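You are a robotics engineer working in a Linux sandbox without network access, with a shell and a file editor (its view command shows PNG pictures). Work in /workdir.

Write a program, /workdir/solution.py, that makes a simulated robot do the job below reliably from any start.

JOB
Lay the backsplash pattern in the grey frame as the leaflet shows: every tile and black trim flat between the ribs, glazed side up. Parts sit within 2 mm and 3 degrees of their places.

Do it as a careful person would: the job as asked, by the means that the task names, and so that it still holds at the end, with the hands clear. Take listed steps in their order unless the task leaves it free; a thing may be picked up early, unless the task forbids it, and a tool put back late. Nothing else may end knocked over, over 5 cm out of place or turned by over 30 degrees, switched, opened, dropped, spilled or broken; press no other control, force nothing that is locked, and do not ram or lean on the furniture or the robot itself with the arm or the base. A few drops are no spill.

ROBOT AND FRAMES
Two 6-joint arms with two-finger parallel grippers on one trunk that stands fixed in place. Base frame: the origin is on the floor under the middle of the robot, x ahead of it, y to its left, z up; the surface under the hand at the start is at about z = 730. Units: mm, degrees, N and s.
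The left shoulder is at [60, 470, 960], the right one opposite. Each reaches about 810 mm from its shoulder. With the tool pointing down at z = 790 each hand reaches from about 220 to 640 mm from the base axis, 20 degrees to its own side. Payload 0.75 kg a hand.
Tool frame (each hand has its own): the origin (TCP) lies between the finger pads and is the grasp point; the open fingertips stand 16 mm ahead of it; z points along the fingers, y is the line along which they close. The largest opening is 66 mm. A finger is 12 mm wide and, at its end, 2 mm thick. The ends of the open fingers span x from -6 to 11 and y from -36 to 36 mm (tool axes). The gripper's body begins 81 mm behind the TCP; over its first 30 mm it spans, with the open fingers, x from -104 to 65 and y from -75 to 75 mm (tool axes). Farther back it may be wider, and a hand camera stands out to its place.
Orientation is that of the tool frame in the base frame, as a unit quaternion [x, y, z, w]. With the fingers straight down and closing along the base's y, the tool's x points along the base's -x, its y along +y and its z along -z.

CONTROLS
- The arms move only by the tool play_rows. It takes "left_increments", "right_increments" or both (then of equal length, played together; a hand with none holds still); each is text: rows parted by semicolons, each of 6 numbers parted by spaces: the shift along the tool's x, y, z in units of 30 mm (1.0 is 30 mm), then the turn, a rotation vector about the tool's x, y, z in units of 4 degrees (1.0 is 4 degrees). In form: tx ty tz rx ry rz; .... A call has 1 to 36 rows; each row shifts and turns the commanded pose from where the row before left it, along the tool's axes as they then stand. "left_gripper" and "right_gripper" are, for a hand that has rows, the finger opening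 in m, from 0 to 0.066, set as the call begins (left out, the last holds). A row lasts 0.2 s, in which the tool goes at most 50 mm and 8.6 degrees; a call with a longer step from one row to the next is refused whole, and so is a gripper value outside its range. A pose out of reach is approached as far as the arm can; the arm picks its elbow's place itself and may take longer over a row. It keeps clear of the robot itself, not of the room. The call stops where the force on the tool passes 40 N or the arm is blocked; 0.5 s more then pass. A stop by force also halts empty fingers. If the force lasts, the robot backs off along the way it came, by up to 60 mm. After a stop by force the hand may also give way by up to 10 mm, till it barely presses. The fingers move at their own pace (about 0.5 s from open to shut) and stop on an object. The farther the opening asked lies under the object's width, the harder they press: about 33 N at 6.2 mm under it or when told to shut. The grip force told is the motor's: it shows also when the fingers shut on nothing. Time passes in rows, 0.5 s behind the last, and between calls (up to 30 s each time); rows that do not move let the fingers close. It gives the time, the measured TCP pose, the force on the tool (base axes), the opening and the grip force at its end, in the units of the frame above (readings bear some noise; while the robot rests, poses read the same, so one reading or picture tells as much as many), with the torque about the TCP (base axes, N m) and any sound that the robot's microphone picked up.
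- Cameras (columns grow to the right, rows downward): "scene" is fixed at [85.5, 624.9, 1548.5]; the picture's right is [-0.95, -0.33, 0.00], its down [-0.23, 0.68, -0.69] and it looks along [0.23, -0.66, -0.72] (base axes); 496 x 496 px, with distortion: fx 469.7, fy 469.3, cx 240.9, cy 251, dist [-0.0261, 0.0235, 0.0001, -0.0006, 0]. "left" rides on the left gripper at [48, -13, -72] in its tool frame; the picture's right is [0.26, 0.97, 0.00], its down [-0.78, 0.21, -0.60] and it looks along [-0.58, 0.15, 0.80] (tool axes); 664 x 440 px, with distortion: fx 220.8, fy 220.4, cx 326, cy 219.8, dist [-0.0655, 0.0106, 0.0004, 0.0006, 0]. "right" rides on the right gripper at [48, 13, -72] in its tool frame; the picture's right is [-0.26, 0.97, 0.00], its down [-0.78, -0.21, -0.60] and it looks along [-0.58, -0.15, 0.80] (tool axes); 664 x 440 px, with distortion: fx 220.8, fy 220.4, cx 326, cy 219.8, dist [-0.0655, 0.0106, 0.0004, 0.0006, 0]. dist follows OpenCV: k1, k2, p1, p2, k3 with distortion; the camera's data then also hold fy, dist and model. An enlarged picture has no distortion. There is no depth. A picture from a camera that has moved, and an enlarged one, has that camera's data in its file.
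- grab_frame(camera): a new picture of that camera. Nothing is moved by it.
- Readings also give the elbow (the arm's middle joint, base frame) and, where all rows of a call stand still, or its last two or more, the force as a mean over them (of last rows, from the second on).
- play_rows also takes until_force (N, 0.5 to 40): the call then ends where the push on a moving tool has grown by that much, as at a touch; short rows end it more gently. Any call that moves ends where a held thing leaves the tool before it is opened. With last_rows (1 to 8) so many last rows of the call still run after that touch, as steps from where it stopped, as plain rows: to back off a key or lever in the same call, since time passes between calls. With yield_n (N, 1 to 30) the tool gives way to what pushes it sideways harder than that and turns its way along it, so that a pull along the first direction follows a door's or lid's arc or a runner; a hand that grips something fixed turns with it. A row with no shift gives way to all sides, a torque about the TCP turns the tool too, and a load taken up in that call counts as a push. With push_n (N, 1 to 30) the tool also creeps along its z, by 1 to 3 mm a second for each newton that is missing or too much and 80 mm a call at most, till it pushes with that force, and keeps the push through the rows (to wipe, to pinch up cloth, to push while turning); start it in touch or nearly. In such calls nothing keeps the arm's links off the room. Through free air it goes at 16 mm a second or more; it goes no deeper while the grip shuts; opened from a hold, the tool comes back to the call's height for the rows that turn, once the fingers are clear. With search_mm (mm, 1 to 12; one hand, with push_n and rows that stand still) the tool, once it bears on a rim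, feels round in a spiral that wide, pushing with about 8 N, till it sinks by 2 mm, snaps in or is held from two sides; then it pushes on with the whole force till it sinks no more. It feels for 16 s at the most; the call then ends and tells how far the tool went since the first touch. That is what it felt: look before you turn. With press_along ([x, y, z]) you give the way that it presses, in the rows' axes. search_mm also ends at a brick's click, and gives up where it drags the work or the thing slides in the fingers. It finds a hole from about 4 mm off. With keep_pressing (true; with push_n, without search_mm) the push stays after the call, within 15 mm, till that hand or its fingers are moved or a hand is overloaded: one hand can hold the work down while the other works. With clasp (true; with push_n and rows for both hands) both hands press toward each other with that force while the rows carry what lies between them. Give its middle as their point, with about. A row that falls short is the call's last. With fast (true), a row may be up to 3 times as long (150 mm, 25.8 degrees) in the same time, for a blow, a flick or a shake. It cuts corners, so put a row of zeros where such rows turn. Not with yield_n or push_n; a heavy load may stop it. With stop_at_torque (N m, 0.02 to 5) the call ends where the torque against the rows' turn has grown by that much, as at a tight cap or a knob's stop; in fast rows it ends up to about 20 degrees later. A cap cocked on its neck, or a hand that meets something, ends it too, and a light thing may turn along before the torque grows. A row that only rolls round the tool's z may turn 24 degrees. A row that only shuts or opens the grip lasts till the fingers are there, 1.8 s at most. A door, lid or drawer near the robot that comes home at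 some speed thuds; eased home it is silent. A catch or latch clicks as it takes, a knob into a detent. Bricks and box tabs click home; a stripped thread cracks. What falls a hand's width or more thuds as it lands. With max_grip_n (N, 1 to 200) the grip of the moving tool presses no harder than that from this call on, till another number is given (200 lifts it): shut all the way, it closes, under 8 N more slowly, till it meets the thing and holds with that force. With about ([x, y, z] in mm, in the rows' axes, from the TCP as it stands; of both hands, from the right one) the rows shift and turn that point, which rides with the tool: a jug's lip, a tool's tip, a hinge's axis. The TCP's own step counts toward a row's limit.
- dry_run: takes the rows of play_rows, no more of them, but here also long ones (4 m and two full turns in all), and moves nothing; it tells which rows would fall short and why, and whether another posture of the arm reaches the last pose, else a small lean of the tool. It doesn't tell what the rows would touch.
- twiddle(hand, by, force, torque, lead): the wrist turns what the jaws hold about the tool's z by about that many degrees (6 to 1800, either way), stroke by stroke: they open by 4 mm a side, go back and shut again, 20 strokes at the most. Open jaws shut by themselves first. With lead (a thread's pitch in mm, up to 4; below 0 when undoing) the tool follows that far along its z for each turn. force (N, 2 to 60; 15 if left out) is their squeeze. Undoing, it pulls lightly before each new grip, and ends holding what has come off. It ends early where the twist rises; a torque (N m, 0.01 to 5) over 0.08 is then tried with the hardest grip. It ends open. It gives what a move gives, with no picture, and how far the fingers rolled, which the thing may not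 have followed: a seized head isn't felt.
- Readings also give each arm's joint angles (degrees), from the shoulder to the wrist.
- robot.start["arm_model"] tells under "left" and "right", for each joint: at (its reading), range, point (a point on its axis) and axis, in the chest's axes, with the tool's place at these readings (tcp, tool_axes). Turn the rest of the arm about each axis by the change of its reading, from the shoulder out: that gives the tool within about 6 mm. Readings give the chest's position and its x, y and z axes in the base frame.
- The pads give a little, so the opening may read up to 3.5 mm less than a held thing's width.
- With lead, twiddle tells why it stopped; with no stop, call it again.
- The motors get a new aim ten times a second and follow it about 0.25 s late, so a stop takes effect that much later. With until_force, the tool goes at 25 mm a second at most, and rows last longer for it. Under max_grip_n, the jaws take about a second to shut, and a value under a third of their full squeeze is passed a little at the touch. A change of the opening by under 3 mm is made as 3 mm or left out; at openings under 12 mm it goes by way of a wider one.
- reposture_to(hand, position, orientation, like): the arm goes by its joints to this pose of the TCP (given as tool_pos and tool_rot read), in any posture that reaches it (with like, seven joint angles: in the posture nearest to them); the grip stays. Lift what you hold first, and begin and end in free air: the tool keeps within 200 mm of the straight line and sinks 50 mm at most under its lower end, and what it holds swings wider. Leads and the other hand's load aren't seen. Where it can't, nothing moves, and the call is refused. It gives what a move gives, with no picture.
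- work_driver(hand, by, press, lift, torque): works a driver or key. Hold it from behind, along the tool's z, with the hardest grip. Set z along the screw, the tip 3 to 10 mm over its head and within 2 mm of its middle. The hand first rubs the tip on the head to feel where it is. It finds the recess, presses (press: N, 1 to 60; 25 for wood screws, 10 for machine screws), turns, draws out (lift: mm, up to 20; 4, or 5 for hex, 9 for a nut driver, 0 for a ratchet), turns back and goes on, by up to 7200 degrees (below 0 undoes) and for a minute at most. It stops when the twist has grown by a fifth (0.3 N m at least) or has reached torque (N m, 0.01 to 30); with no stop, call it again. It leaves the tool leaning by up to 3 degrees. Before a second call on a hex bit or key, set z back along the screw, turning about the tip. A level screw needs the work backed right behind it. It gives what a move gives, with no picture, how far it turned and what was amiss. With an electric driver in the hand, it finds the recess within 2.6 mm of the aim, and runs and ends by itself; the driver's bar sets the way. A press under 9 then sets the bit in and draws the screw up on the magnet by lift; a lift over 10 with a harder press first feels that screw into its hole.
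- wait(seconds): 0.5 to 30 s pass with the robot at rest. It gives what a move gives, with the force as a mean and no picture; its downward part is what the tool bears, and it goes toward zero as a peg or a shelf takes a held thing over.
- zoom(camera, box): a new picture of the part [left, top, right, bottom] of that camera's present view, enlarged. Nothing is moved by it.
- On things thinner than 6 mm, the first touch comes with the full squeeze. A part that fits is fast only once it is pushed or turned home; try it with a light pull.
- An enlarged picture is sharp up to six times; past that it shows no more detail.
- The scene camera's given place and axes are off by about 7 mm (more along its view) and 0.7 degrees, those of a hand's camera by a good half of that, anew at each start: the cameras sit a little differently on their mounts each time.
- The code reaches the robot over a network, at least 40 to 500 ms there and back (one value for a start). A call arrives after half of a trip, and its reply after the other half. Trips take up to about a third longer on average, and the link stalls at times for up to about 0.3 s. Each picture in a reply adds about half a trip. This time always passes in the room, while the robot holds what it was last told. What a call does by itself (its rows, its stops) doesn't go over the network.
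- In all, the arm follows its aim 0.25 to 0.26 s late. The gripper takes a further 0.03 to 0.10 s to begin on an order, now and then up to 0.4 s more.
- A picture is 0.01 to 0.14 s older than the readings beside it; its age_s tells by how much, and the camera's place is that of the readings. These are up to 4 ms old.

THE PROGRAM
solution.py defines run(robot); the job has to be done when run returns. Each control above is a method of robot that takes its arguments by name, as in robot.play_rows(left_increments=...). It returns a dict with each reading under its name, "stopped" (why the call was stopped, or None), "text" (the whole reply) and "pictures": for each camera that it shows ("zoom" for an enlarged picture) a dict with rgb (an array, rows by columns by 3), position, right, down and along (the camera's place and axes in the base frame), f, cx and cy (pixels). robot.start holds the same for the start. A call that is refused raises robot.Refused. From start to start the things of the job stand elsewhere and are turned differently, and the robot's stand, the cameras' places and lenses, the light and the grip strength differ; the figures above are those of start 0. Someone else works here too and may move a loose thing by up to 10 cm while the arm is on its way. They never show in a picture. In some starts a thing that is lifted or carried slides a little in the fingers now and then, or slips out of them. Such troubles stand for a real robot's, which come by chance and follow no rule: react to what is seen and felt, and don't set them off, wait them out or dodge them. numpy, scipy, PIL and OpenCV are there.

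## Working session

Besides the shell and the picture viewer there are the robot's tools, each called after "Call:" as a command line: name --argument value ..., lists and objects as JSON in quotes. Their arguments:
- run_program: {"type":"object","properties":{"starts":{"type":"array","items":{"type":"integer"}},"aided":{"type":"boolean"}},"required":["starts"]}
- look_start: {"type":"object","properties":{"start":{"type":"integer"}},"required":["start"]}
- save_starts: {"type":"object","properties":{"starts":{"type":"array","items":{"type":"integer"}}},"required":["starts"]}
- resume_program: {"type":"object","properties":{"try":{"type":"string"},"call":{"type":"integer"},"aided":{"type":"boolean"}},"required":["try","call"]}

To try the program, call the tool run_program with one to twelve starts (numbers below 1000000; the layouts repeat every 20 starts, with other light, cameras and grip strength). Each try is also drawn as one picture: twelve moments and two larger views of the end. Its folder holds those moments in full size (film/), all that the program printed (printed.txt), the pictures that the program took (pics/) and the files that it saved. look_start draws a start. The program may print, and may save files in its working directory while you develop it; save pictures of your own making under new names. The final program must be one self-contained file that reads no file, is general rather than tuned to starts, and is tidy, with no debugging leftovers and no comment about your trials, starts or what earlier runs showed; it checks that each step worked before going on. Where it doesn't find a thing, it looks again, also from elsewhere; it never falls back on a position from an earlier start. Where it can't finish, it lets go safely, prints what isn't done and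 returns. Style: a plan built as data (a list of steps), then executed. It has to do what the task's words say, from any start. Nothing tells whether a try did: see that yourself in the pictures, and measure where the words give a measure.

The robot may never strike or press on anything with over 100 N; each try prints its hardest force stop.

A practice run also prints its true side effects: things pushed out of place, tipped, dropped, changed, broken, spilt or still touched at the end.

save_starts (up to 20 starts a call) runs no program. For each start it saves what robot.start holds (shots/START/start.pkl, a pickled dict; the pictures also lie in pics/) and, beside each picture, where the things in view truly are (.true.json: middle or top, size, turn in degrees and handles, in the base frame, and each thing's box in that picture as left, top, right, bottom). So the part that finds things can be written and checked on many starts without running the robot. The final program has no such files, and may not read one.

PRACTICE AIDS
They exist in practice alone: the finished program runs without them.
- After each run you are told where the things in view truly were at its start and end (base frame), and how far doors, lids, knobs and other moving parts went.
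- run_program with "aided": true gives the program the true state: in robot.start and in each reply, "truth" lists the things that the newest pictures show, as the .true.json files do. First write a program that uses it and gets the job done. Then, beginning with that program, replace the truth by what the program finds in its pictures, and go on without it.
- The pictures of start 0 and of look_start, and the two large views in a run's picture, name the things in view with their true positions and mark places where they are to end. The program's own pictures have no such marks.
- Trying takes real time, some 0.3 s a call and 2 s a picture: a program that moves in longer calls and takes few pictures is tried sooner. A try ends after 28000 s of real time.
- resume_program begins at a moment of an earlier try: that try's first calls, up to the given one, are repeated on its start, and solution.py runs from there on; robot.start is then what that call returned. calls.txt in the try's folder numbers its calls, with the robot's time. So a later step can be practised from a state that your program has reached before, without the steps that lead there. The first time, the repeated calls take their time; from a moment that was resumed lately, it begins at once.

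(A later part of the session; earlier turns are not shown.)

```bash
cd /workdir/dev; cat src/50_plan.py
```

```text
# ---------------------------------------------------------------- choosing grips

HAND_BULK = np.vstack([box_corners((-100, 65), (-75, 75), (-81, -111)), box_corners((-45, 45), (-95, 95), (-115,)),
                       box_corners((-50, 50), (-50, 50), (-HAND,))])
HAND_UNDERSIDE = np.vstack([box_corners(np.linspace(-104, 65, 8), (-75, -55, -30, 0, 30, 55, 75), (-81,)),
                            box_corners(np.linspace(-104, 65, 8), (-75, 75), (-98,)),
                            box_corners((-45, -15, 15, 45), (-95, 95), (-115,))])
FINGER_OUTSIDE = np.array([corner + height * np.array(edge) for height in (0, 6, 14)
                           for corner, edge in ((TIP_OUTER, EDGE_OUTER), (TIP_FAR + (0, 1.7, 0), (-0.37, 0.44, -1)))])
FINGER_SHANK = np.vstack([box_corners((-20, 30), (26,), (-55,)),
                          [TIP_OUTER + height * EDGE_OUTER for height in (22, 34, 46, 58)]])
PICK_HOVER, LAY_HOVER, CARRY_CLEARANCE = 32.0, 19.0, 14.0
# A shove starts with the middle of the fingertips this far from the part, and touches it after the run-up.
SHOVE_START, RUN_UP = 12.0, 7.0
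LEANS = (0, 8, 16, 22, 27, 31, 35, 38)
# Where one hand holds a fallen trim out to the other: the place, the headings, and how far it is rolled toward upright.
MEETING, MEETING_YAWS, MEETING_ROLL = np.array([380.0, 0.0, 850.0]), (-30, 0, 30), 35
HANDOVER_COST, RETRY_COST = 40.0, 25.0
LINE_OF_SIGHT = np.array([-0.2, 0.0, 0.98])


def both_fingers(points, opening):
    return np.vstack([on_finger(points, sign, opening) for sign in (1, -1)])


def clear_of_trunk(arm, pose, opening=FULL_OPENING, margin=0.0):
    if min(pose[0, 3], pose[0, 3] - HAND * pose[0, 2]) > BASE_FRONT + 160 + margin:
        return True
    as_read = forward(arm.side, arm.joints_for(pose))
    low = apply(as_read, np.vstack([both_fingers(np.vstack([FINGER_SHANK, FINGER_OUTSIDE]), opening), HAND_UNDERSIDE]))
    return (apply(as_read, HAND_BULK)[:, 0].min() > CHEST_FRONT + margin
            and not np.any((low[:, 0] < BASE_FRONT + margin) & (low[:, 2] < BASE_TOP)))


def viewpoint(arm, target, distance, yaws, slant):
    """A pose within reach from which the camera sees the target in the clear part of its picture, with the hand at
    about one of these yaws and leaning by about the slant. It backs off as far as it must to stay above the parts."""
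    bearing = np.degrees(np.arctan2(*(target - shoulder(arm.side))[1::-1]))
    turns = {yaw: wrap(bearing - yaw) for yaw in yaws}
    options = [(abs(lean - slant) + abs(turn) * (0.1 + 0.5 * swing), yaw + swing * turn, lean)
               for yaw, turn in turns.items() for lean in range(-20, 55, 5) for swing in (0, 0.25, 0.5, 0.75, 1)]
    for _, yaw, lean in sorted(options):
        pose = tool_pose(target, yaw, lean) @ motion(*-camera_mount(arm.side)[:3, 3] - distance * LINE_OF_SIGHT)
        lacking = max(0.0, FLOOR_Z + 45 - apply(pose, [TIP, *HAND_UNDERSIDE])[:, 2].min())
        pose = pose @ motion(*lacking / (pose[2, :3] @ LINE_OF_SIGHT) * LINE_OF_SIGHT)
        if arm.reaches(pose, 4) and clear_of_trunk(arm, pose, margin=30):
            return pose
    return None


@dataclass(frozen=True)
class Grip:
    """Where the fingers come down at a part: the tool's lean along the part and its roll across it, how far off the
    middle and how deep the fingertips are, and their opening."""
    lean: float
    roll: float
    offset: float
    depth: float
    opening: float
    cost: float

    @cached_property
    def tool(self):
        """The tool's pose in the part's."""
        pose = motion(rx=self.roll) @ tool_pose((0, 0, 0), lean=self.lean)
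        (x, y, _), lowest = apply(pose, TIP), apply(pose, [TIP_NEAR, TIP_FAR])[:, 2].min()
        return shifted(pose, (self.offset - x, -y, -lowest - self.depth))


def pinches(part, leans, rolls, offsets, depths, rooms):
    """Grips across the part's width, which come down wider than it by the room."""
    return [Grip(lean, roll, offset, depth, part.size[1] + room,
                 abs(lean) + 2 * abs(roll) + 0.25 * abs(offset) + 400 / depth ** 2 + 5 * (14 - room))
            for lean, roll, offset, depth, room in itertools.product(leans, rolls, offsets, depths, rooms)]


def laying_grips(part):
    """Shallow grips, which keep the fingers above the ribs and the laid tiles."""
    return pinches(part, LEANS, (0,), (0, -30) if part.is_trim else (0,), (6.5 if part.is_trim else 5.0,), (14,))


def fetching_grips(part):
    """Grips for merely moving a part, also one that lies close to the robot or to other parts."""
    offsets = (-25,) if part.fallen else (0, 12, -12) if part.shape == "square" else (0, 25, -25)
    depths = (6.0,) if part.fallen else (11.0, 6.5) if part.is_trim else (8.0, 5.0, 3.5)
    rolls = (10, -10, 15, -15, 20, -20, 26, -26) if part.is_trim else ()
    return (pinches(part, LEANS, (0,), offsets, depths, (14, 8))
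            + pinches(part, (0, 16, 27), rolls, offsets[:1], depths[-1:], (8,)))


def shoving_grips(part, half_length, sign):
    """The fingertips behind a part that is to go along its x (sign 1) or against it. Behind a tile they are spread,
    unless the hand is rolled. A hand that leans over the part starts farther off."""
    depths = (part.size[2] / 2 + 1,) if part.is_trim else (7.0, 3.5)
    return [Grip(sign * lean, roll, -sign * (half_length + SHOVE_START + max(0, -10 - lean) * depth / 25), depth,
                 0.0 if roll or part.is_trim else 20.0, abs(lean - 20) / 2 + abs(roll) + 400 / depth ** 2)
            for lean in (-30, -20, -10, 0, 10, 20, 30, 38) for roll in (0, 12, -12, 24, -24) for depth in depths]


@dataclass
class Entry:
    """How a part enters its place: tipped, one corner first, and then drawn toward that corner of the ribs."""
    seat: np.ndarray
    toward: np.ndarray
    roll: float
    pitch: float
    slack: np.ndarray

    @property
    def direction(self):
        """Toward which corner of the frame the part is drawn."""
        return tuple(np.round(self.seat[:2, :2] @ self.toward))

    def corner(self, part):
        return part.size * (*self.toward / 2, -1)

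    def pose(self, part, gap):
        """The part's pose in the frame with its low corner this far from home: along, across and above."""
        corner = self.corner(part)
        return (self.seat @ motion(*corner + np.multiply(gap, (*-self.toward, 1)), -self.toward[1] * self.roll,
                                   self.toward[0] * self.pitch) @ motion(*-corner))


def by_glaze(fallen):
    """The pose of a fallen trim's glazed face in that of its upper face."""
    _, width, height = SIZES["long trim"]
    return motion(0, fallen * height / 2, -width / 2, rx=-90 * fallen)


@dataclass
class Step:
    """What one arm does with a part, which is turned so against its grip: lay it by an entry, put it down at a pose,
    stand it up with the other arm's step, shove it by a distance, or clear it away from another part."""
    cost: float
    arm: Arm
    part: Part
    grip: Grip
    turn: float
    action: str = None
    target: object = None


def cheapest(steps, count=None):
    return sorted((step for step in steps if step.cost < np.inf), key=lambda step: step.cost)[:count]


@dataclass
class Planner:
    """Chooses arms and grips that are within reach and clear of everything, for the parts as they lie."""
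    arms: list
    frame: np.ndarray
    board: np.ndarray
    parts: list
    failures: Counter

    def others(self, part):
        return [other for other in self.parts if other is not part]

    def headroom(self, points):
        """How far the lowest of these points is above the board and the ribs."""
        return (points[:, 2] - np.where(over_frame(self.frame, points), self.frame[2, 3] + RIB_HEIGHT, BOARD_Z)).min()

    def covers(self, part, place):
        """Whether a loose part lies over this place."""
        spots = Part(place.colour, place.shape, None).grid(-2)
        return not part.place and part.spans(apply(self.frame @ place.pose, spots)).any()

    def strain(self, arm, part, pose, grip, laying=False):
        """How awkward the grip is with the part at this pose; infinite if it is out of reach or not clear."""
        tool = pose @ grip.tool
        joints = arm.joints_for(tool)
        if not (within_limits(joints, 1) and arm.reaches(raised(tool, PICK_HOVER), 0.5)
                and clear_of_trunk(arm, tool, grip.opening)):
            return np.inf
        body = apply(tool, HAND_UNDERSIDE)
        tips = [both_fingers(FINGER_OUTSIDE, width) for width in (min(part.size[1], grip.opening), grip.opening)]
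        if self.headroom(body) < 8 or self.headroom(apply(tool, np.vstack(tips))) < (-4 if laying else 1):
            return np.inf
        fingers = apply(tool, np.vstack([both_fingers(FINGER_SHANK, part.size[1]), *([] if laying else tips)]))
        lowest = body[:, 2].min()
        for other in self.others(part):
            near = norm(other.pose[:2, 3] - tool[:2, 3]) < other.size[0] / 2 + 90
            low = lowest < other.pose[2, 3] + 25
            if near and other.contains(fingers, 1).any() or low and other.contains(body, 6).any():
                return np.inf
        _, lift, elbow, _, _, spin = joints
        return abs(spin) / 15 + max(0.0, 55 - elbow) + 2 * max(0.0, lift - 64)

    def takes(self, arm, part, pose, grips, turns=None):
        """The ways in which the arm can come down at the part if it lies at this pose, the cheapest first."""
        return cheapest(Step(grip.cost + RETRY_COST * self.failures[arm.side, grip]
                             + self.strain(arm, part, pose @ motion(rz=turn), grip), arm, part, grip, turn)
                        for grip in grips for turn in turns or part.turns)

    def fetches(self, arm, part):
        """The ways to take the part as it lies, each with the best depth and opening."""
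        steps = self.takes(arm, part, part.pose, fetching_grips(part))
        return cheapest({(step.grip.lean, step.grip.roll, step.grip.offset, part.fallen and step.turn): step
                         for step in steps[::-1]}.values())

    def entries(self, part, place):
        """The ways into a place, with their costs. A trim is laid sticking out over the rib at one end."""
        length, width, height = SIZES[place.shape]
        laid = [other for other in self.parts if other.place]
        if any(self.covers(other, place) for other in self.others(part)):
            return
        for turn, end, side in itertools.product(part.turns, (1, -1), (1, -1)):
            seat, toward = place.pose @ motion(rz=turn), np.array([end, side])

            def taken(xs, ys):
                spots = apply(self.frame @ seat, box_corners(xs, ys, (6 - height,)))
                return any(other.contains(spots).any() for other in laid)

            low_side, high_side = (taken((-length / 4, length / 4), (y * (width / 2 + 8),)) for y in (side, -side))
            high_end = taken((-end * (length / 2 + 8),), (0,))
            if not part.is_trim:
                slack = np.array([1.5 if high_end else 3.5, 3.0 - high_side])
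                for roll in (10, 13, 17, 21)[high_side:]:
                    yield (1.5 * (roll - 10) + 15 * high_end + 130 * low_side,
                           Entry(seat, toward, roll, np.degrees(3.8 / length), slack))
            elif seat[:2, 1] @ seat[:2, 3] * side < 0 and not high_end:
                for roll, out in itertools.product((12, 15, 18, 22), (18, 0.2 * length, 0.35 * length)):
                    yield (2 * (roll - 12) + 0.1 * out + 6 * (end < 0),
                           Entry(seat, toward, roll, np.degrees(RIB_HEIGHT / (length - out)), np.array([out, 4.0])))

    def ways_in(self, arm, part, place):
        """For each grip with which this arm can lay the part: the cost of the best entry, the grip and that entry."""
        entries = sorted(((cost + RETRY_COST * self.failures[arm.side, entry.direction], entry)
                          for cost, entry in self.entries(part, place)), key=first)
        ways = []
        for grip in laying_grips(part):
            best = (np.inf, grip, None)
            for cost, entry in entries:
                if cost < best[0]:
                    cost += self.strain(arm, part, self.frame @ entry.pose(part, (*entry.slack, 0)), grip, laying=True)
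                    best = min(best, (cost, grip, entry), key=first)
            ways.append(best)
        return sorted((way for way in ways if way[0] < np.inf), key=lambda way: way[0] + way[1].cost)

    def lays(self, arm, part, pose, ways):
        """The steps that take the part from this pose into its place."""
        return cheapest(replace(step, cost=step.cost + cost + norm((pose - self.frame)[:2, 3]) / 100,
                                action="lay", target=entry)
                        for cost, grip, entry in ways for step in self.takes(arm, part, pose, [grip]))

    def rests_on_board(self, part, shifts=(40, 30, 20, 60, 90)):
        """Free poses on the board for the part: a little farther out, or beside the frame, the nearest first."""
        spots = [motion(part.pose[0, 3] + shift, part.pose[1, 3], rz=heading(part.pose)) for shift in shifts]
        spots += sorted((self.board @ motion(x, sign * y) for x in (-45, -110, 20) for y in range(205, 390, 35)
                         for sign in (1, -1) if part.is_trim or not shifts),
                        key=lambda spot: norm((spot - part.pose)[:2, 3]))
        for spot in spots:
            pose = raised(spot, BOARD_Z + part.size[2] - spot[2, 3])
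            surroundings = apply(pose, part.grid(8))
            if (on_board(self.board, surroundings, margin=35).all() and not over_frame(self.frame, surroundings).any()
                    and not any(other.spans(surroundings).any() for other in self.others(part))):
                yield 0, pose

    def rests(self, part, arms):
        """Poses in which the part stands firm and level on the ribs and the laid tiles. Each comes with a cost, for
        how much of its outline would not show against tiles of its own colour."""
        others = self.others(part)
        support = np.vstack([apply(self.frame, RIB_POINTS), *(apply(other.pose, other.grid(-3)) for other in others)])
        obstacles = [other for other in others if other.is_trim or not other.place]
        size, surroundings = part.size, part.grid(12)
        rim = sample_lines(rectangle(*size[:2] + 12), 8.0, 0.0)[0]
        yaws, step = ((0, 90), 24) if part.is_trim else (range(0, 90 if part.shape == "square" else 180, 15), 12)
        spots = [self.frame @ motion(x, y, rz=yaw)
                 for x in range(-72, 73, step) for y in range(-120, 121, step) for yaw in yaws]
        for spot in sorted(spots, key=lambda spot: max(norm(spot[:2, 3] - shoulder(arm.side)[:2]) for arm in arms)):
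            below = apply(inv(spot), support)
            margins = (np.abs(below[:, :2]) - size[:2] / 2).max(1)
            height = below[margins < 12, 2].max(initial=0.0)
            firm = below[(margins < -1) & (below[:, 2] > height - 2), :2].astype(np.float32)
            if len(firm) < 3 or cv2.pointPolygonTest(cv2.convexHull(firm), (0.0, 0.0), True) < min(8, size[1] / 5):
                continue
            blended = sum(other.spans(apply(spot, rim)).mean() for other in others if other.colour == part.colour)
            if (blended < 0.4 and on_board(self.board, apply(spot, rim)).all()
                    and not any(other.spans(apply(spot, surroundings)).any() for other in obstacles)):
                yield 80 * blended, raised(spot, height + size[2])

    def handovers(self, fetches, taker, ways):
        """Steps that fetch a part and put it down, farther out on the board or on the frame, for the taker to lay."""
        giver, part, best = fetches[0].arm, fetches[0].part, []
        rests = itertools.chain(self.rests_on_board(part), self.rests(part, (giver, taker)))
        for count, (rest_cost, rest) in enumerate(rests):
            if count > (60 if best else 300):
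                break
            for lay, fetch in itertools.product(self.lays(taker, part, rest, ways)[:1], fetches):
                swing = abs(wrap(heading(rest) - heading(part.pose), 180)) * part.is_trim
                cost = HANDOVER_COST + rest_cost + fetch.cost + lay.cost + swing / 4
                if not (best and best[0].cost < cost + 5):
                    best = cheapest(best + [
                        replace(fetch, cost=cost + put.cost, action="put_down", target=rest @ motion(rz=put.turn))
                        for put in self.takes(giver, part, rest, [replace(fetch.grip, roll=0, cost=0)])], 1)
        return best

    def set_asides(self, fetch):
        """The step, if there is one, that goes on from a fetch to put the part down on a free spot beside the frame."""
        part = fetch.part
        puts = (replace(fetch, cost=fetch.cost + put.cost, action="put_down", target=rest @ motion(rz=put.turn))
                for _, rest in self.rests_on_board(part, ()) if not part.spans(rest[:3, 3], 25)
                for put in self.takes(fetch.arm, part, rest, [replace(fetch.grip, roll=0)]))
        return list(itertools.islice(puts, 1))

    def stand_ups(self, part, place):
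        """Steps that hold a fallen trim out to the other hand, which takes it by its sides and puts it down."""
        standing, steps = replace(part, fallen=0), []
        then = replace(self, parts=[*self.others(part), standing])
        grips = {turn: pinches(standing, (0, 16 * away), (0,), (-30 * away,), (9.0,), (14,))
                 for turn, away in ((0, -1), (180, 1))}
        for giver, taker in itertools.permutations(self.arms):
            offers, sign = [], SIDES[giver.side]
            for fetch, yaw, turn in itertools.product(self.fetches(giver, part), MEETING_YAWS, grips):
                fallen = -part.fallen if fetch.turn else part.fallen
                meeting = motion(*MEETING, rz=yaw) @ motion(rx=-sign * MEETING_ROLL) @ motion(rz=180 * (fallen == sign))
                cost = fetch.cost + self.strain(giver, part, meeting, replace(fetch.grip, roll=0))
                takes = then.takes(taker, standing, meeting @ by_glaze(fallen), grips[turn], [turn])
                offers += [replace(fetch, cost=cost + take.cost, target=(meeting, take)) for take in takes]
            for offer in cheapest(offers, 1):
                meeting, take = offer.target
                puts = [put for layer in self.arms
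                        for put in then.handovers([take], layer, then.ways_in(layer, standing, place)[:3])]
                steps += [replace(offer, cost=offer.cost + put.cost, action="stand_up", target=(meeting, put))
                          for put in puts or then.set_asides(replace(take, cost=take.cost + 3 * HANDOVER_COST))]
        return steps

    def shoves(self, part, way, distance):
        """Steps that shove the part this far, at this angle to its length."""
        steps = []
        for arm, sign in itertools.product(self.arms, (1, -1)):
            turn = (way + 90 - 90 * sign) % 360
            grips = shoving_grips(part, part.size[way // 90 % 2] / 2, sign)
            goal = part.pose @ motion(rz=turn) @ motion(sign * (RUN_UP + distance))
            steps += [replace(step, cost=step.cost + self.strain(arm, part, goal, step.grip, laying=True),
                              action="shove", target=sign * distance)
                      for step in self.takes(arm, part, part.pose, grips, [turn])]
        return cheapest(steps)

    def shoves_home(self, part, place):
        """Steps for a part that is nearly in its place: a shove from the side on which it rides on a rib. Once
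        its other side is down between the ribs, it is pushed until it stops."""
        offsets = part.offsets_from(self.frame @ place.pose)
        if part.fallen or np.any(np.abs(offsets) > ((150, 4, 12) if part.is_trim else (9, 9, 9))):
            return []
        options = []
        for way in (0, 180) if part.is_trim else (0, 90, 180, 270):
            ahead = motion(rz=way)[:3, 0]
            leading = part.corners()[::2] @ ahead > 0
            distance = -(offsets @ ahead).mean()
            options.append((distance + offsets[~leading, 2].mean() - offsets[leading, 2].mean(), way,
                            distance + (PLAY + 3 if offsets[leading, 2].min() < 3 else 1)))
        return self.shoves(part, *max(options)[1:])

    def shoves_clear(self, part):
        """Steps that shove a part, which no grip fits, away from what hems it in, or along it and past its end."""
        if any(self.fetches(arm, part) for arm in self.arms):
            return []
        grips = fetching_grips(part)
        shifts = [*itertools.product((15, 30, 50), (0, 90, 180, 270)),
                  *itertools.product((0.38 * part.size[0], 0.6 * part.size[0]), (0, 180))]
        for easy_or_all, (distance, way) in itertools.product((grips[:12], grips), shifts):
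            goal = part.pose @ motion(*distance * motion(rz=way)[:3, 0])
            if (not any(other.contains(apply(goal, part.grid(-2, -4))).any() for other in self.others(part))
                    and self.headroom(apply(goal, part.grid(-2, -part.size[2]))) > -RIB_HEIGHT - 3
                    and any(self.takes(arm, part, goal, easy_or_all) for arm in self.arms)):
                steps = self.shoves(part, way, distance + 2)
                if steps:
                    return steps
        return []

    def clears(self, part):
        """Steps that take away a loose part on which this one leans, or which hems it in."""
        spots, steps = apply(part.pose, part.grid()), []
        for other, arm in itertools.product(self.others(part), self.arms):
            closeness = not other.place and other.spans(spots, 2).mean() + other.spans(spots, 12).mean()
            for fetch in self.fetches(arm, other)[:4] if closeness else ():
                steps += [replace(put, cost=put.cost - 100 * closeness, action="clear_away", target=(put.target, part))
                          for put in self.set_asides(fetch)]
        return cheapest(steps)

    def steps(self, parts, place):
        """Steps that bring one of these parts nearer to this place, the cheapest first."""
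        upright = [part for part in parts if not part.fallen]
        if not upright:
            return cheapest(step for part in parts for step in self.stand_ups(part, place))
        ways = {arm: self.ways_in(arm, upright[0], place) for arm in self.arms}
        steps = [step for arm in self.arms for part in upright for step in self.lays(arm, part, part.pose, ways[arm])]
        for giver in self.arms:
            takers = [arm for arm in self.arms if ways[arm] and all(
                HANDOVER_COST + ways[arm][0][0] + ways[arm][0][1].cost + 10 < step.cost for step in steps)]
            nearest = sorted(upright, key=lambda part: abs(norm(part.pose[:3, 3] - shoulder(giver.side)) - 450))
            fetches = takers and next(filter(None, (self.fetches(giver, part) for part in nearest)), None)
            for taker in takers if fetches else ():
                steps += self.handovers(fetches, taker, ways[taker][:3])
        return cheapest(steps)

    def next_step(self, place):
        """The best step toward filling a place, or None. A stray part comes first, as it may be in the way."""
        loose = [part for part in self.parts if part.kind == place.kind and not part.place]
        loose = [part for part in loose if self.covers(part, place)] or loose
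        loose = [part for part in loose if not any(other.contains(apply(part.pose, part.grid(-4, 6))).any()
                                                   for other in self.others(part))] or loose
        strays = [part for part in loose if part.stray]
        choices = [*((self.shoves_home, part, place) for part in strays if self.failures["shove"] < 3),
                   (self.steps, strays, place), *itertools.product((self.shoves_clear, self.clears), strays),
                   (self.steps, loose, place), *itertools.product((self.shoves_clear, self.clears), loose)]
        return next((step for options, *arguments in choices for step in options(*arguments)), None)
```

```bash
cd /workdir/dev; cat src/60_cell.py
```

```text
# ---------------------------------------------------------------- looking

FLOOR_SPOTS = box_corners(np.arange(-1.5, 2) * GRID, np.arange(-2.5, 3) * GRID, (0,))
# The views for the calibration: the arm, the point of the frame, the distance and the hand's yaw. The first comes
# again at the end, which shows whether the frame has stayed where it was.
CALIBRATION_VIEWS = [(side, (x, y * sign, 0), distance, yaw * sign) for side, sign in SIDES.items()
                     for x, y, distance, yaw in ((-40, 40, 200, -10), (-20, 70, 170, -70), (-60, 20, 150, 10))]
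CALIBRATION_VIEWS += CALIBRATION_VIEWS[:1]
# Where the cameras look for loose parts, from the frame's middle: first the likely spots, then the whole board.
LIKELY_SPOTS = [(-110, 340), (-60, 250), (30, 330), (-170, -40), (-110, -340), (-60, -230), (10, -360)]
BOARD_SPOTS = list(itertools.product((-180, -60, 60), range(-420, 421, 105)))
# How far a seated part's corners may seem to be from their places: along, across and in height. A close look tells
# the height well, and what lies flat on the floor there is within the play of the ribs.
AT_A_GLANCE, SEATED_TILE, SEATED_TRIM = (PLAY + 0.9, PLAY + 0.9, 2.4), (4.0, 4.0, 2.4), (10.0, 4.0, 2.8)


def seat_tolerance(part):
    return SEATED_TRIM if part.is_trim else SEATED_TILE


class Failure(Exception):
    """A step that did not work."""


class Cell:
    """The robot, and what it knows about the frame and the parts."""

    def __init__(self, robot):
        self.robot = robot
        self.arms = {side: Arm(robot, side) for side in SIDES}
        self.calibration = Calibration(self.arms)
        self.parts = []
        self.board = None

    @property
    def frame(self):
        return self.calibration.frame

    @property
    def laid(self):
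        return [part for part in self.parts if part.place]

    @property
    def missing(self):
        return Counter(place.kind for place in PLACES) - Counter(part.kind for part in self.parts)

    def others(self, part):
        return [other for other in self.parts if other is not part]

    def look(self, arm, tag=""):
        view = View(arm, self.robot.grab_frame(camera=arm.side)["pictures"][arm.side])
        snap(self, arm, tag)  # DEV
        return view

    def travel(self, arm, goal, **options):
        stopped = arm.travel(goal, **options)
        if stopped:
            raise Failure(f"the {arm.side} arm stopped on its way: {stopped}")

    def use(self, side):
        """This arm, with the other one out of its way. If that one is stopped, it tries again from higher up."""
        for other in self.arms.values():
            spot = parking(other.side)
            if other.side != side and norm((other.pose - spot)[:3, 3]) > 30 and other.travel(spot):
                self.travel(other, spot)
        return self.arms[side]

    def look_at(self, target, distance, yaws=(0,), side=None, slant=0):
        """A picture of this point, by the given or else the nearer arm; None if neither can get a view of it."""
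        for arm in sorted(self.arms.values(), key=lambda arm: (arm.side != side, norm(target - shoulder(arm.side)))):
            pose = viewpoint(arm, target, distance, yaws, slant)
            if pose is not None and not self.use(arm.side).travel(pose, opening=FULL_OPENING):
                return self.look(arm, "at")
        return None

    def see_frame(self, view, doubt=0.0):
        """The frame's pose in this picture, which also corrects the calibration. None if the frame is not where
        it is expected, or not within about doubt of there."""
        if view is None:
            return None
        pose, prior = self.calibration.expect(view)
        fit = fit_frame(view, pose, prior + spread(doubt, doubt, 0, 0, 0, doubt / 5), self.parts)
        say("frame", view.arm.side, fit.agreeing, fit.visible, "moved", twist(inv(pose) @ fit.pose))  # DEV
        surprise = np.abs(twist(inv(pose) @ fit.pose)[[0, 1, 5]])
        excess = (surprise - 3 * np.sqrt(np.diag(prior)[[0, 1, 5]])).max()
        tolerated = np.inf if doubt else 0 if norm(pose[:3, 3]) > 330 else 10 if fit.support > 0.8 else 3
        if fit.support < 0.65 or fit.agreeing < 60 or excess > tolerated:
            return None
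        if excess > 0:
            self.calibration.loosen(norm(surprise[:2]), surprise[2])
        self.calibration.update(view, fit)
        for part in self.laid:
            part.pose = self.frame @ part.seat
        return inv(view.from_base) @ fit.pose

    def find_frame(self):
        """Searches for the frame from high above, in case it has been moved."""
        for spot in ((-20, 0, 0), (-20, 90, 0), (-20, -90, 0), (-100, 0, 0)):
            if self.see_frame(self.look_at(apply(self.frame, spot), 300), doubt=50) is not None:
                return
        raise Failure("the frame is not to be found")

    def measure(self, view, frame, part, doubt):
        """Corrects a part's pose by a picture, against the frame's pose in it if that is known. Returns the doubt
        that is left, or None if the picture does not show the part."""
        correction = np.eye(4) if frame is None else frame @ inv(self.frame)
        fit = view and locate(view, part, doubt, self.others(part), view.from_base @ correction)
        if fit is None:
            return None
        view_error = spread(0.4, 0.4, 0.3, 0.1, 0.1, 0.1) * (1 if frame is not None else 16)
        return inv(inv(doubt) + fit.information / 4) + view_error

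    def inspect(self, part, doubt, side=None, slants=(15, 50)):
        """Measures a part from close by, from above and aslant. Returns the doubt that is left."""
        left = None
        for slant in slants:
            view = self.look_at(part.pose[:3, 3], 120 + 0.22 * part.size[0], part.view_yaws, side, slant)
            now = self.measure(view, self.see_frame(view), part, doubt if left is None else left)
            left = left if now is None else now
        if left is None:
            raise Failure("the part is not where it should be")
        return left

    def confirm_seat(self, part, place, doubt, tolerance):
        """Whether the part, as measured, lies flat in its place. If so, it counts as laid."""
        seat = part.nearest_turn(self.frame @ place.pose)
        say("SEAT", place.name, np.abs(part.offsets_from(seat)).max(0), twist(inv(seat) @ part.pose), np.sqrt(np.diag(doubt)), truth(self, part, place.pose))  # DEV
        if part.fallen or np.any(np.abs(part.offsets_from(seat)) > tolerance):
            return False
        error = twist(inv(seat) @ part.pose)
        x, y, *_, yaw = error - doubt[:, 2:5] @ np.linalg.solve(doubt[2:5, 2:5], error[2:5])
        part.pose = seat @ motion(*np.clip((x, y), -PLAY, PLAY), rz=yaw)
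        part.place, part.seat = place, inv(self.frame) @ part.pose
        return True

    def check_seat(self, part, place, view=None, side=None, along=0.0):
        """Looks whether a part lies flat in its place; if it does not, the part's pose is known afterwards.
        A tile may be cleared by a picture at hand, the more readily if it has been seen flat there before. The part
        may be off by about so much along its length."""
        doubt = spread(3 + along, 3, 2.5, 0.1, 0.9, 1.2) if part.is_trim else spread(2 + along, 2, 2, 3, 3, 2)
        glance = spread(1.5, 1.5, 0.5, 0.5, 0.4, 2) if part.place else doubt
        part.place = None
        frame, expected = self.see_frame(view), part.pose
        left = None if frame is None else self.measure(view, frame, part, glance)
        if left is not None and max(left[0, 0], left[1, 1]) < 2.5 and self.confirm_seat(part, place, left, AT_A_GLANCE):
            return True
        part.pose = expected
        left = self.inspect(part, doubt, side)
        return self.confirm_seat(part, place, left, seat_tolerance(part))

    def is_filled(self, place):
        """Whether a part is laid in this place. One that has slipped out of the fingers straight into it counts."""
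        for part in self.parts:
            if part.kind == place.kind and not part.place:
                if np.all(np.abs(part.offsets_from(self.frame @ place.pose)) <= seat_tolerance(part)):
                    with suppress(Failure):
                        self.check_seat(part, place)
        return any(part.place == place for part in self.parts)

    def calibrate_by(self, side, spot, distance, yaw):
        view = self.look_at(apply(self.frame, spot), distance, (yaw,), side)
        seen = self.see_frame(view) is not None
        if seen and view.arm.grey is None:
            floor = view.project(apply(view.from_base @ self.frame, FLOOR_SPOTS))
            view.arm.grey = np.median(view.at(view.rgb, floor[~view.at(view.covered(), floor)]), 0)
        return seen

    def calibrate(self):
        """Finds the frame, and from its ribs how the arms and their cameras truly stand."""
        views = [View(arm, self.robot.start["pictures"][side]) for side, arm in self.arms.items()]
        for view in views:
            view.arm.mount_error = twist(camera_mount(view.arm.side) @ locate_fingers(view).pose)
        seen = inv(views[0].from_base) @ fit_frame(views[0], *self.calibration.expect(views[0]), []).pose
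        self.calibration.frame_state[:2] = seen[:2, 3]
        self.calibration.doubt_all(20)
        for arm in self.arms.values():
            arm.reposture(parking(arm.side))
        for _ in range(4):
            if all(self.calibrate_by(*view) for view in CALIBRATION_VIEWS):
                return self.locate_board(views[0])
            self.calibration.doubt_all(20)
            self.find_frame()
        raise Failure("the views of the frame do not agree")

    def locate_board(self, first_view):
        """The board lies round the spot where the frame stood in the first picture; it may have been moved since."""
        fits = [fit_frame(first_view, first_view.from_base @ self.frame, spread(shift, shift, 2, 1, 1, shift / 6), [])
                for shift in (8, 50)]
        stood = inv(first_view.from_base) @ max(fits, key=lambda fit: fit.support).pose
        self.board = motion(*stood[:2, 3], FLOOR_Z)
        say("board", self.board[:2, 3], "frame", self.frame[:2, 3], [round(fit.support, 2) for fit in fits])  # DEV

    def discover(self, view, stray):
        """Takes note of those missing parts that lie in this picture. What does not stand on the bare board, or has
        strayed, is looked at closely."""
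        for fallen, shape, colour in itertools.product((0, 1), SIZES, GLAZES):
            blank = Part(colour, shape, None, fallen, stray)
            wanted = blank.kind in self.missing and (blank.is_trim or not fallen)
            for part in guesses(view, blank, self.frame, self.board, self.parts) if wanted else ():
                if part.kind not in self.missing:
                    break
                doubt = bed(part, self.frame, self.parts)
                fit = locate(view, part, doubt, self.parts, view.from_base)
                if fit and is_new(view, part, fit, self.frame, self.parts):
                    part.stray = bool(stray or fallen or part.pose[2, 3] > BOARD_Z + part.size[2] + 3)
                    with suppress(Failure):
                        if part.stray:
                            self.inspect(part, doubt)
                        say("   found", part.colour, part.shape, part.fallen, twist(part.pose))  # DEV
                        self.parts.append(part)

    def survey(self, lost=None):
        """Looks over the board until every part is accounted for, first of all where this one was lost."""
        spots = [apply(self.frame, (*spot, 0)) for spot in LIKELY_SPOTS + BOARD_SPOTS]
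        looks = []
        if lost:
            near = np.array([*lost.pose[:2, 3], FLOOR_Z])
            spots.sort(key=lambda spot: norm(spot - near))
            looks = [(near, distance, lost.view_yaws, None, slant) for distance, slant in ((240, 0), (300, 20))]
        for look in looks + [(spot, 330, yaws) for yaws in ((0,), (90, -90)) for spot in spots]:
            view = self.missing and self.look_at(*look)
            if view:
                self.discover(view, stray=bool(lost or self.laid))
        say("survey missing", dict(self.missing), len(self.parts))  # DEV

    def look_for(self, *parts):
        """Forgets where these parts were, and finds the frame and all that is missing anew."""
        self.parts = [part for part in self.parts if part not in parts]
        self.find_frame()
        self.survey(*parts[-1:])
```

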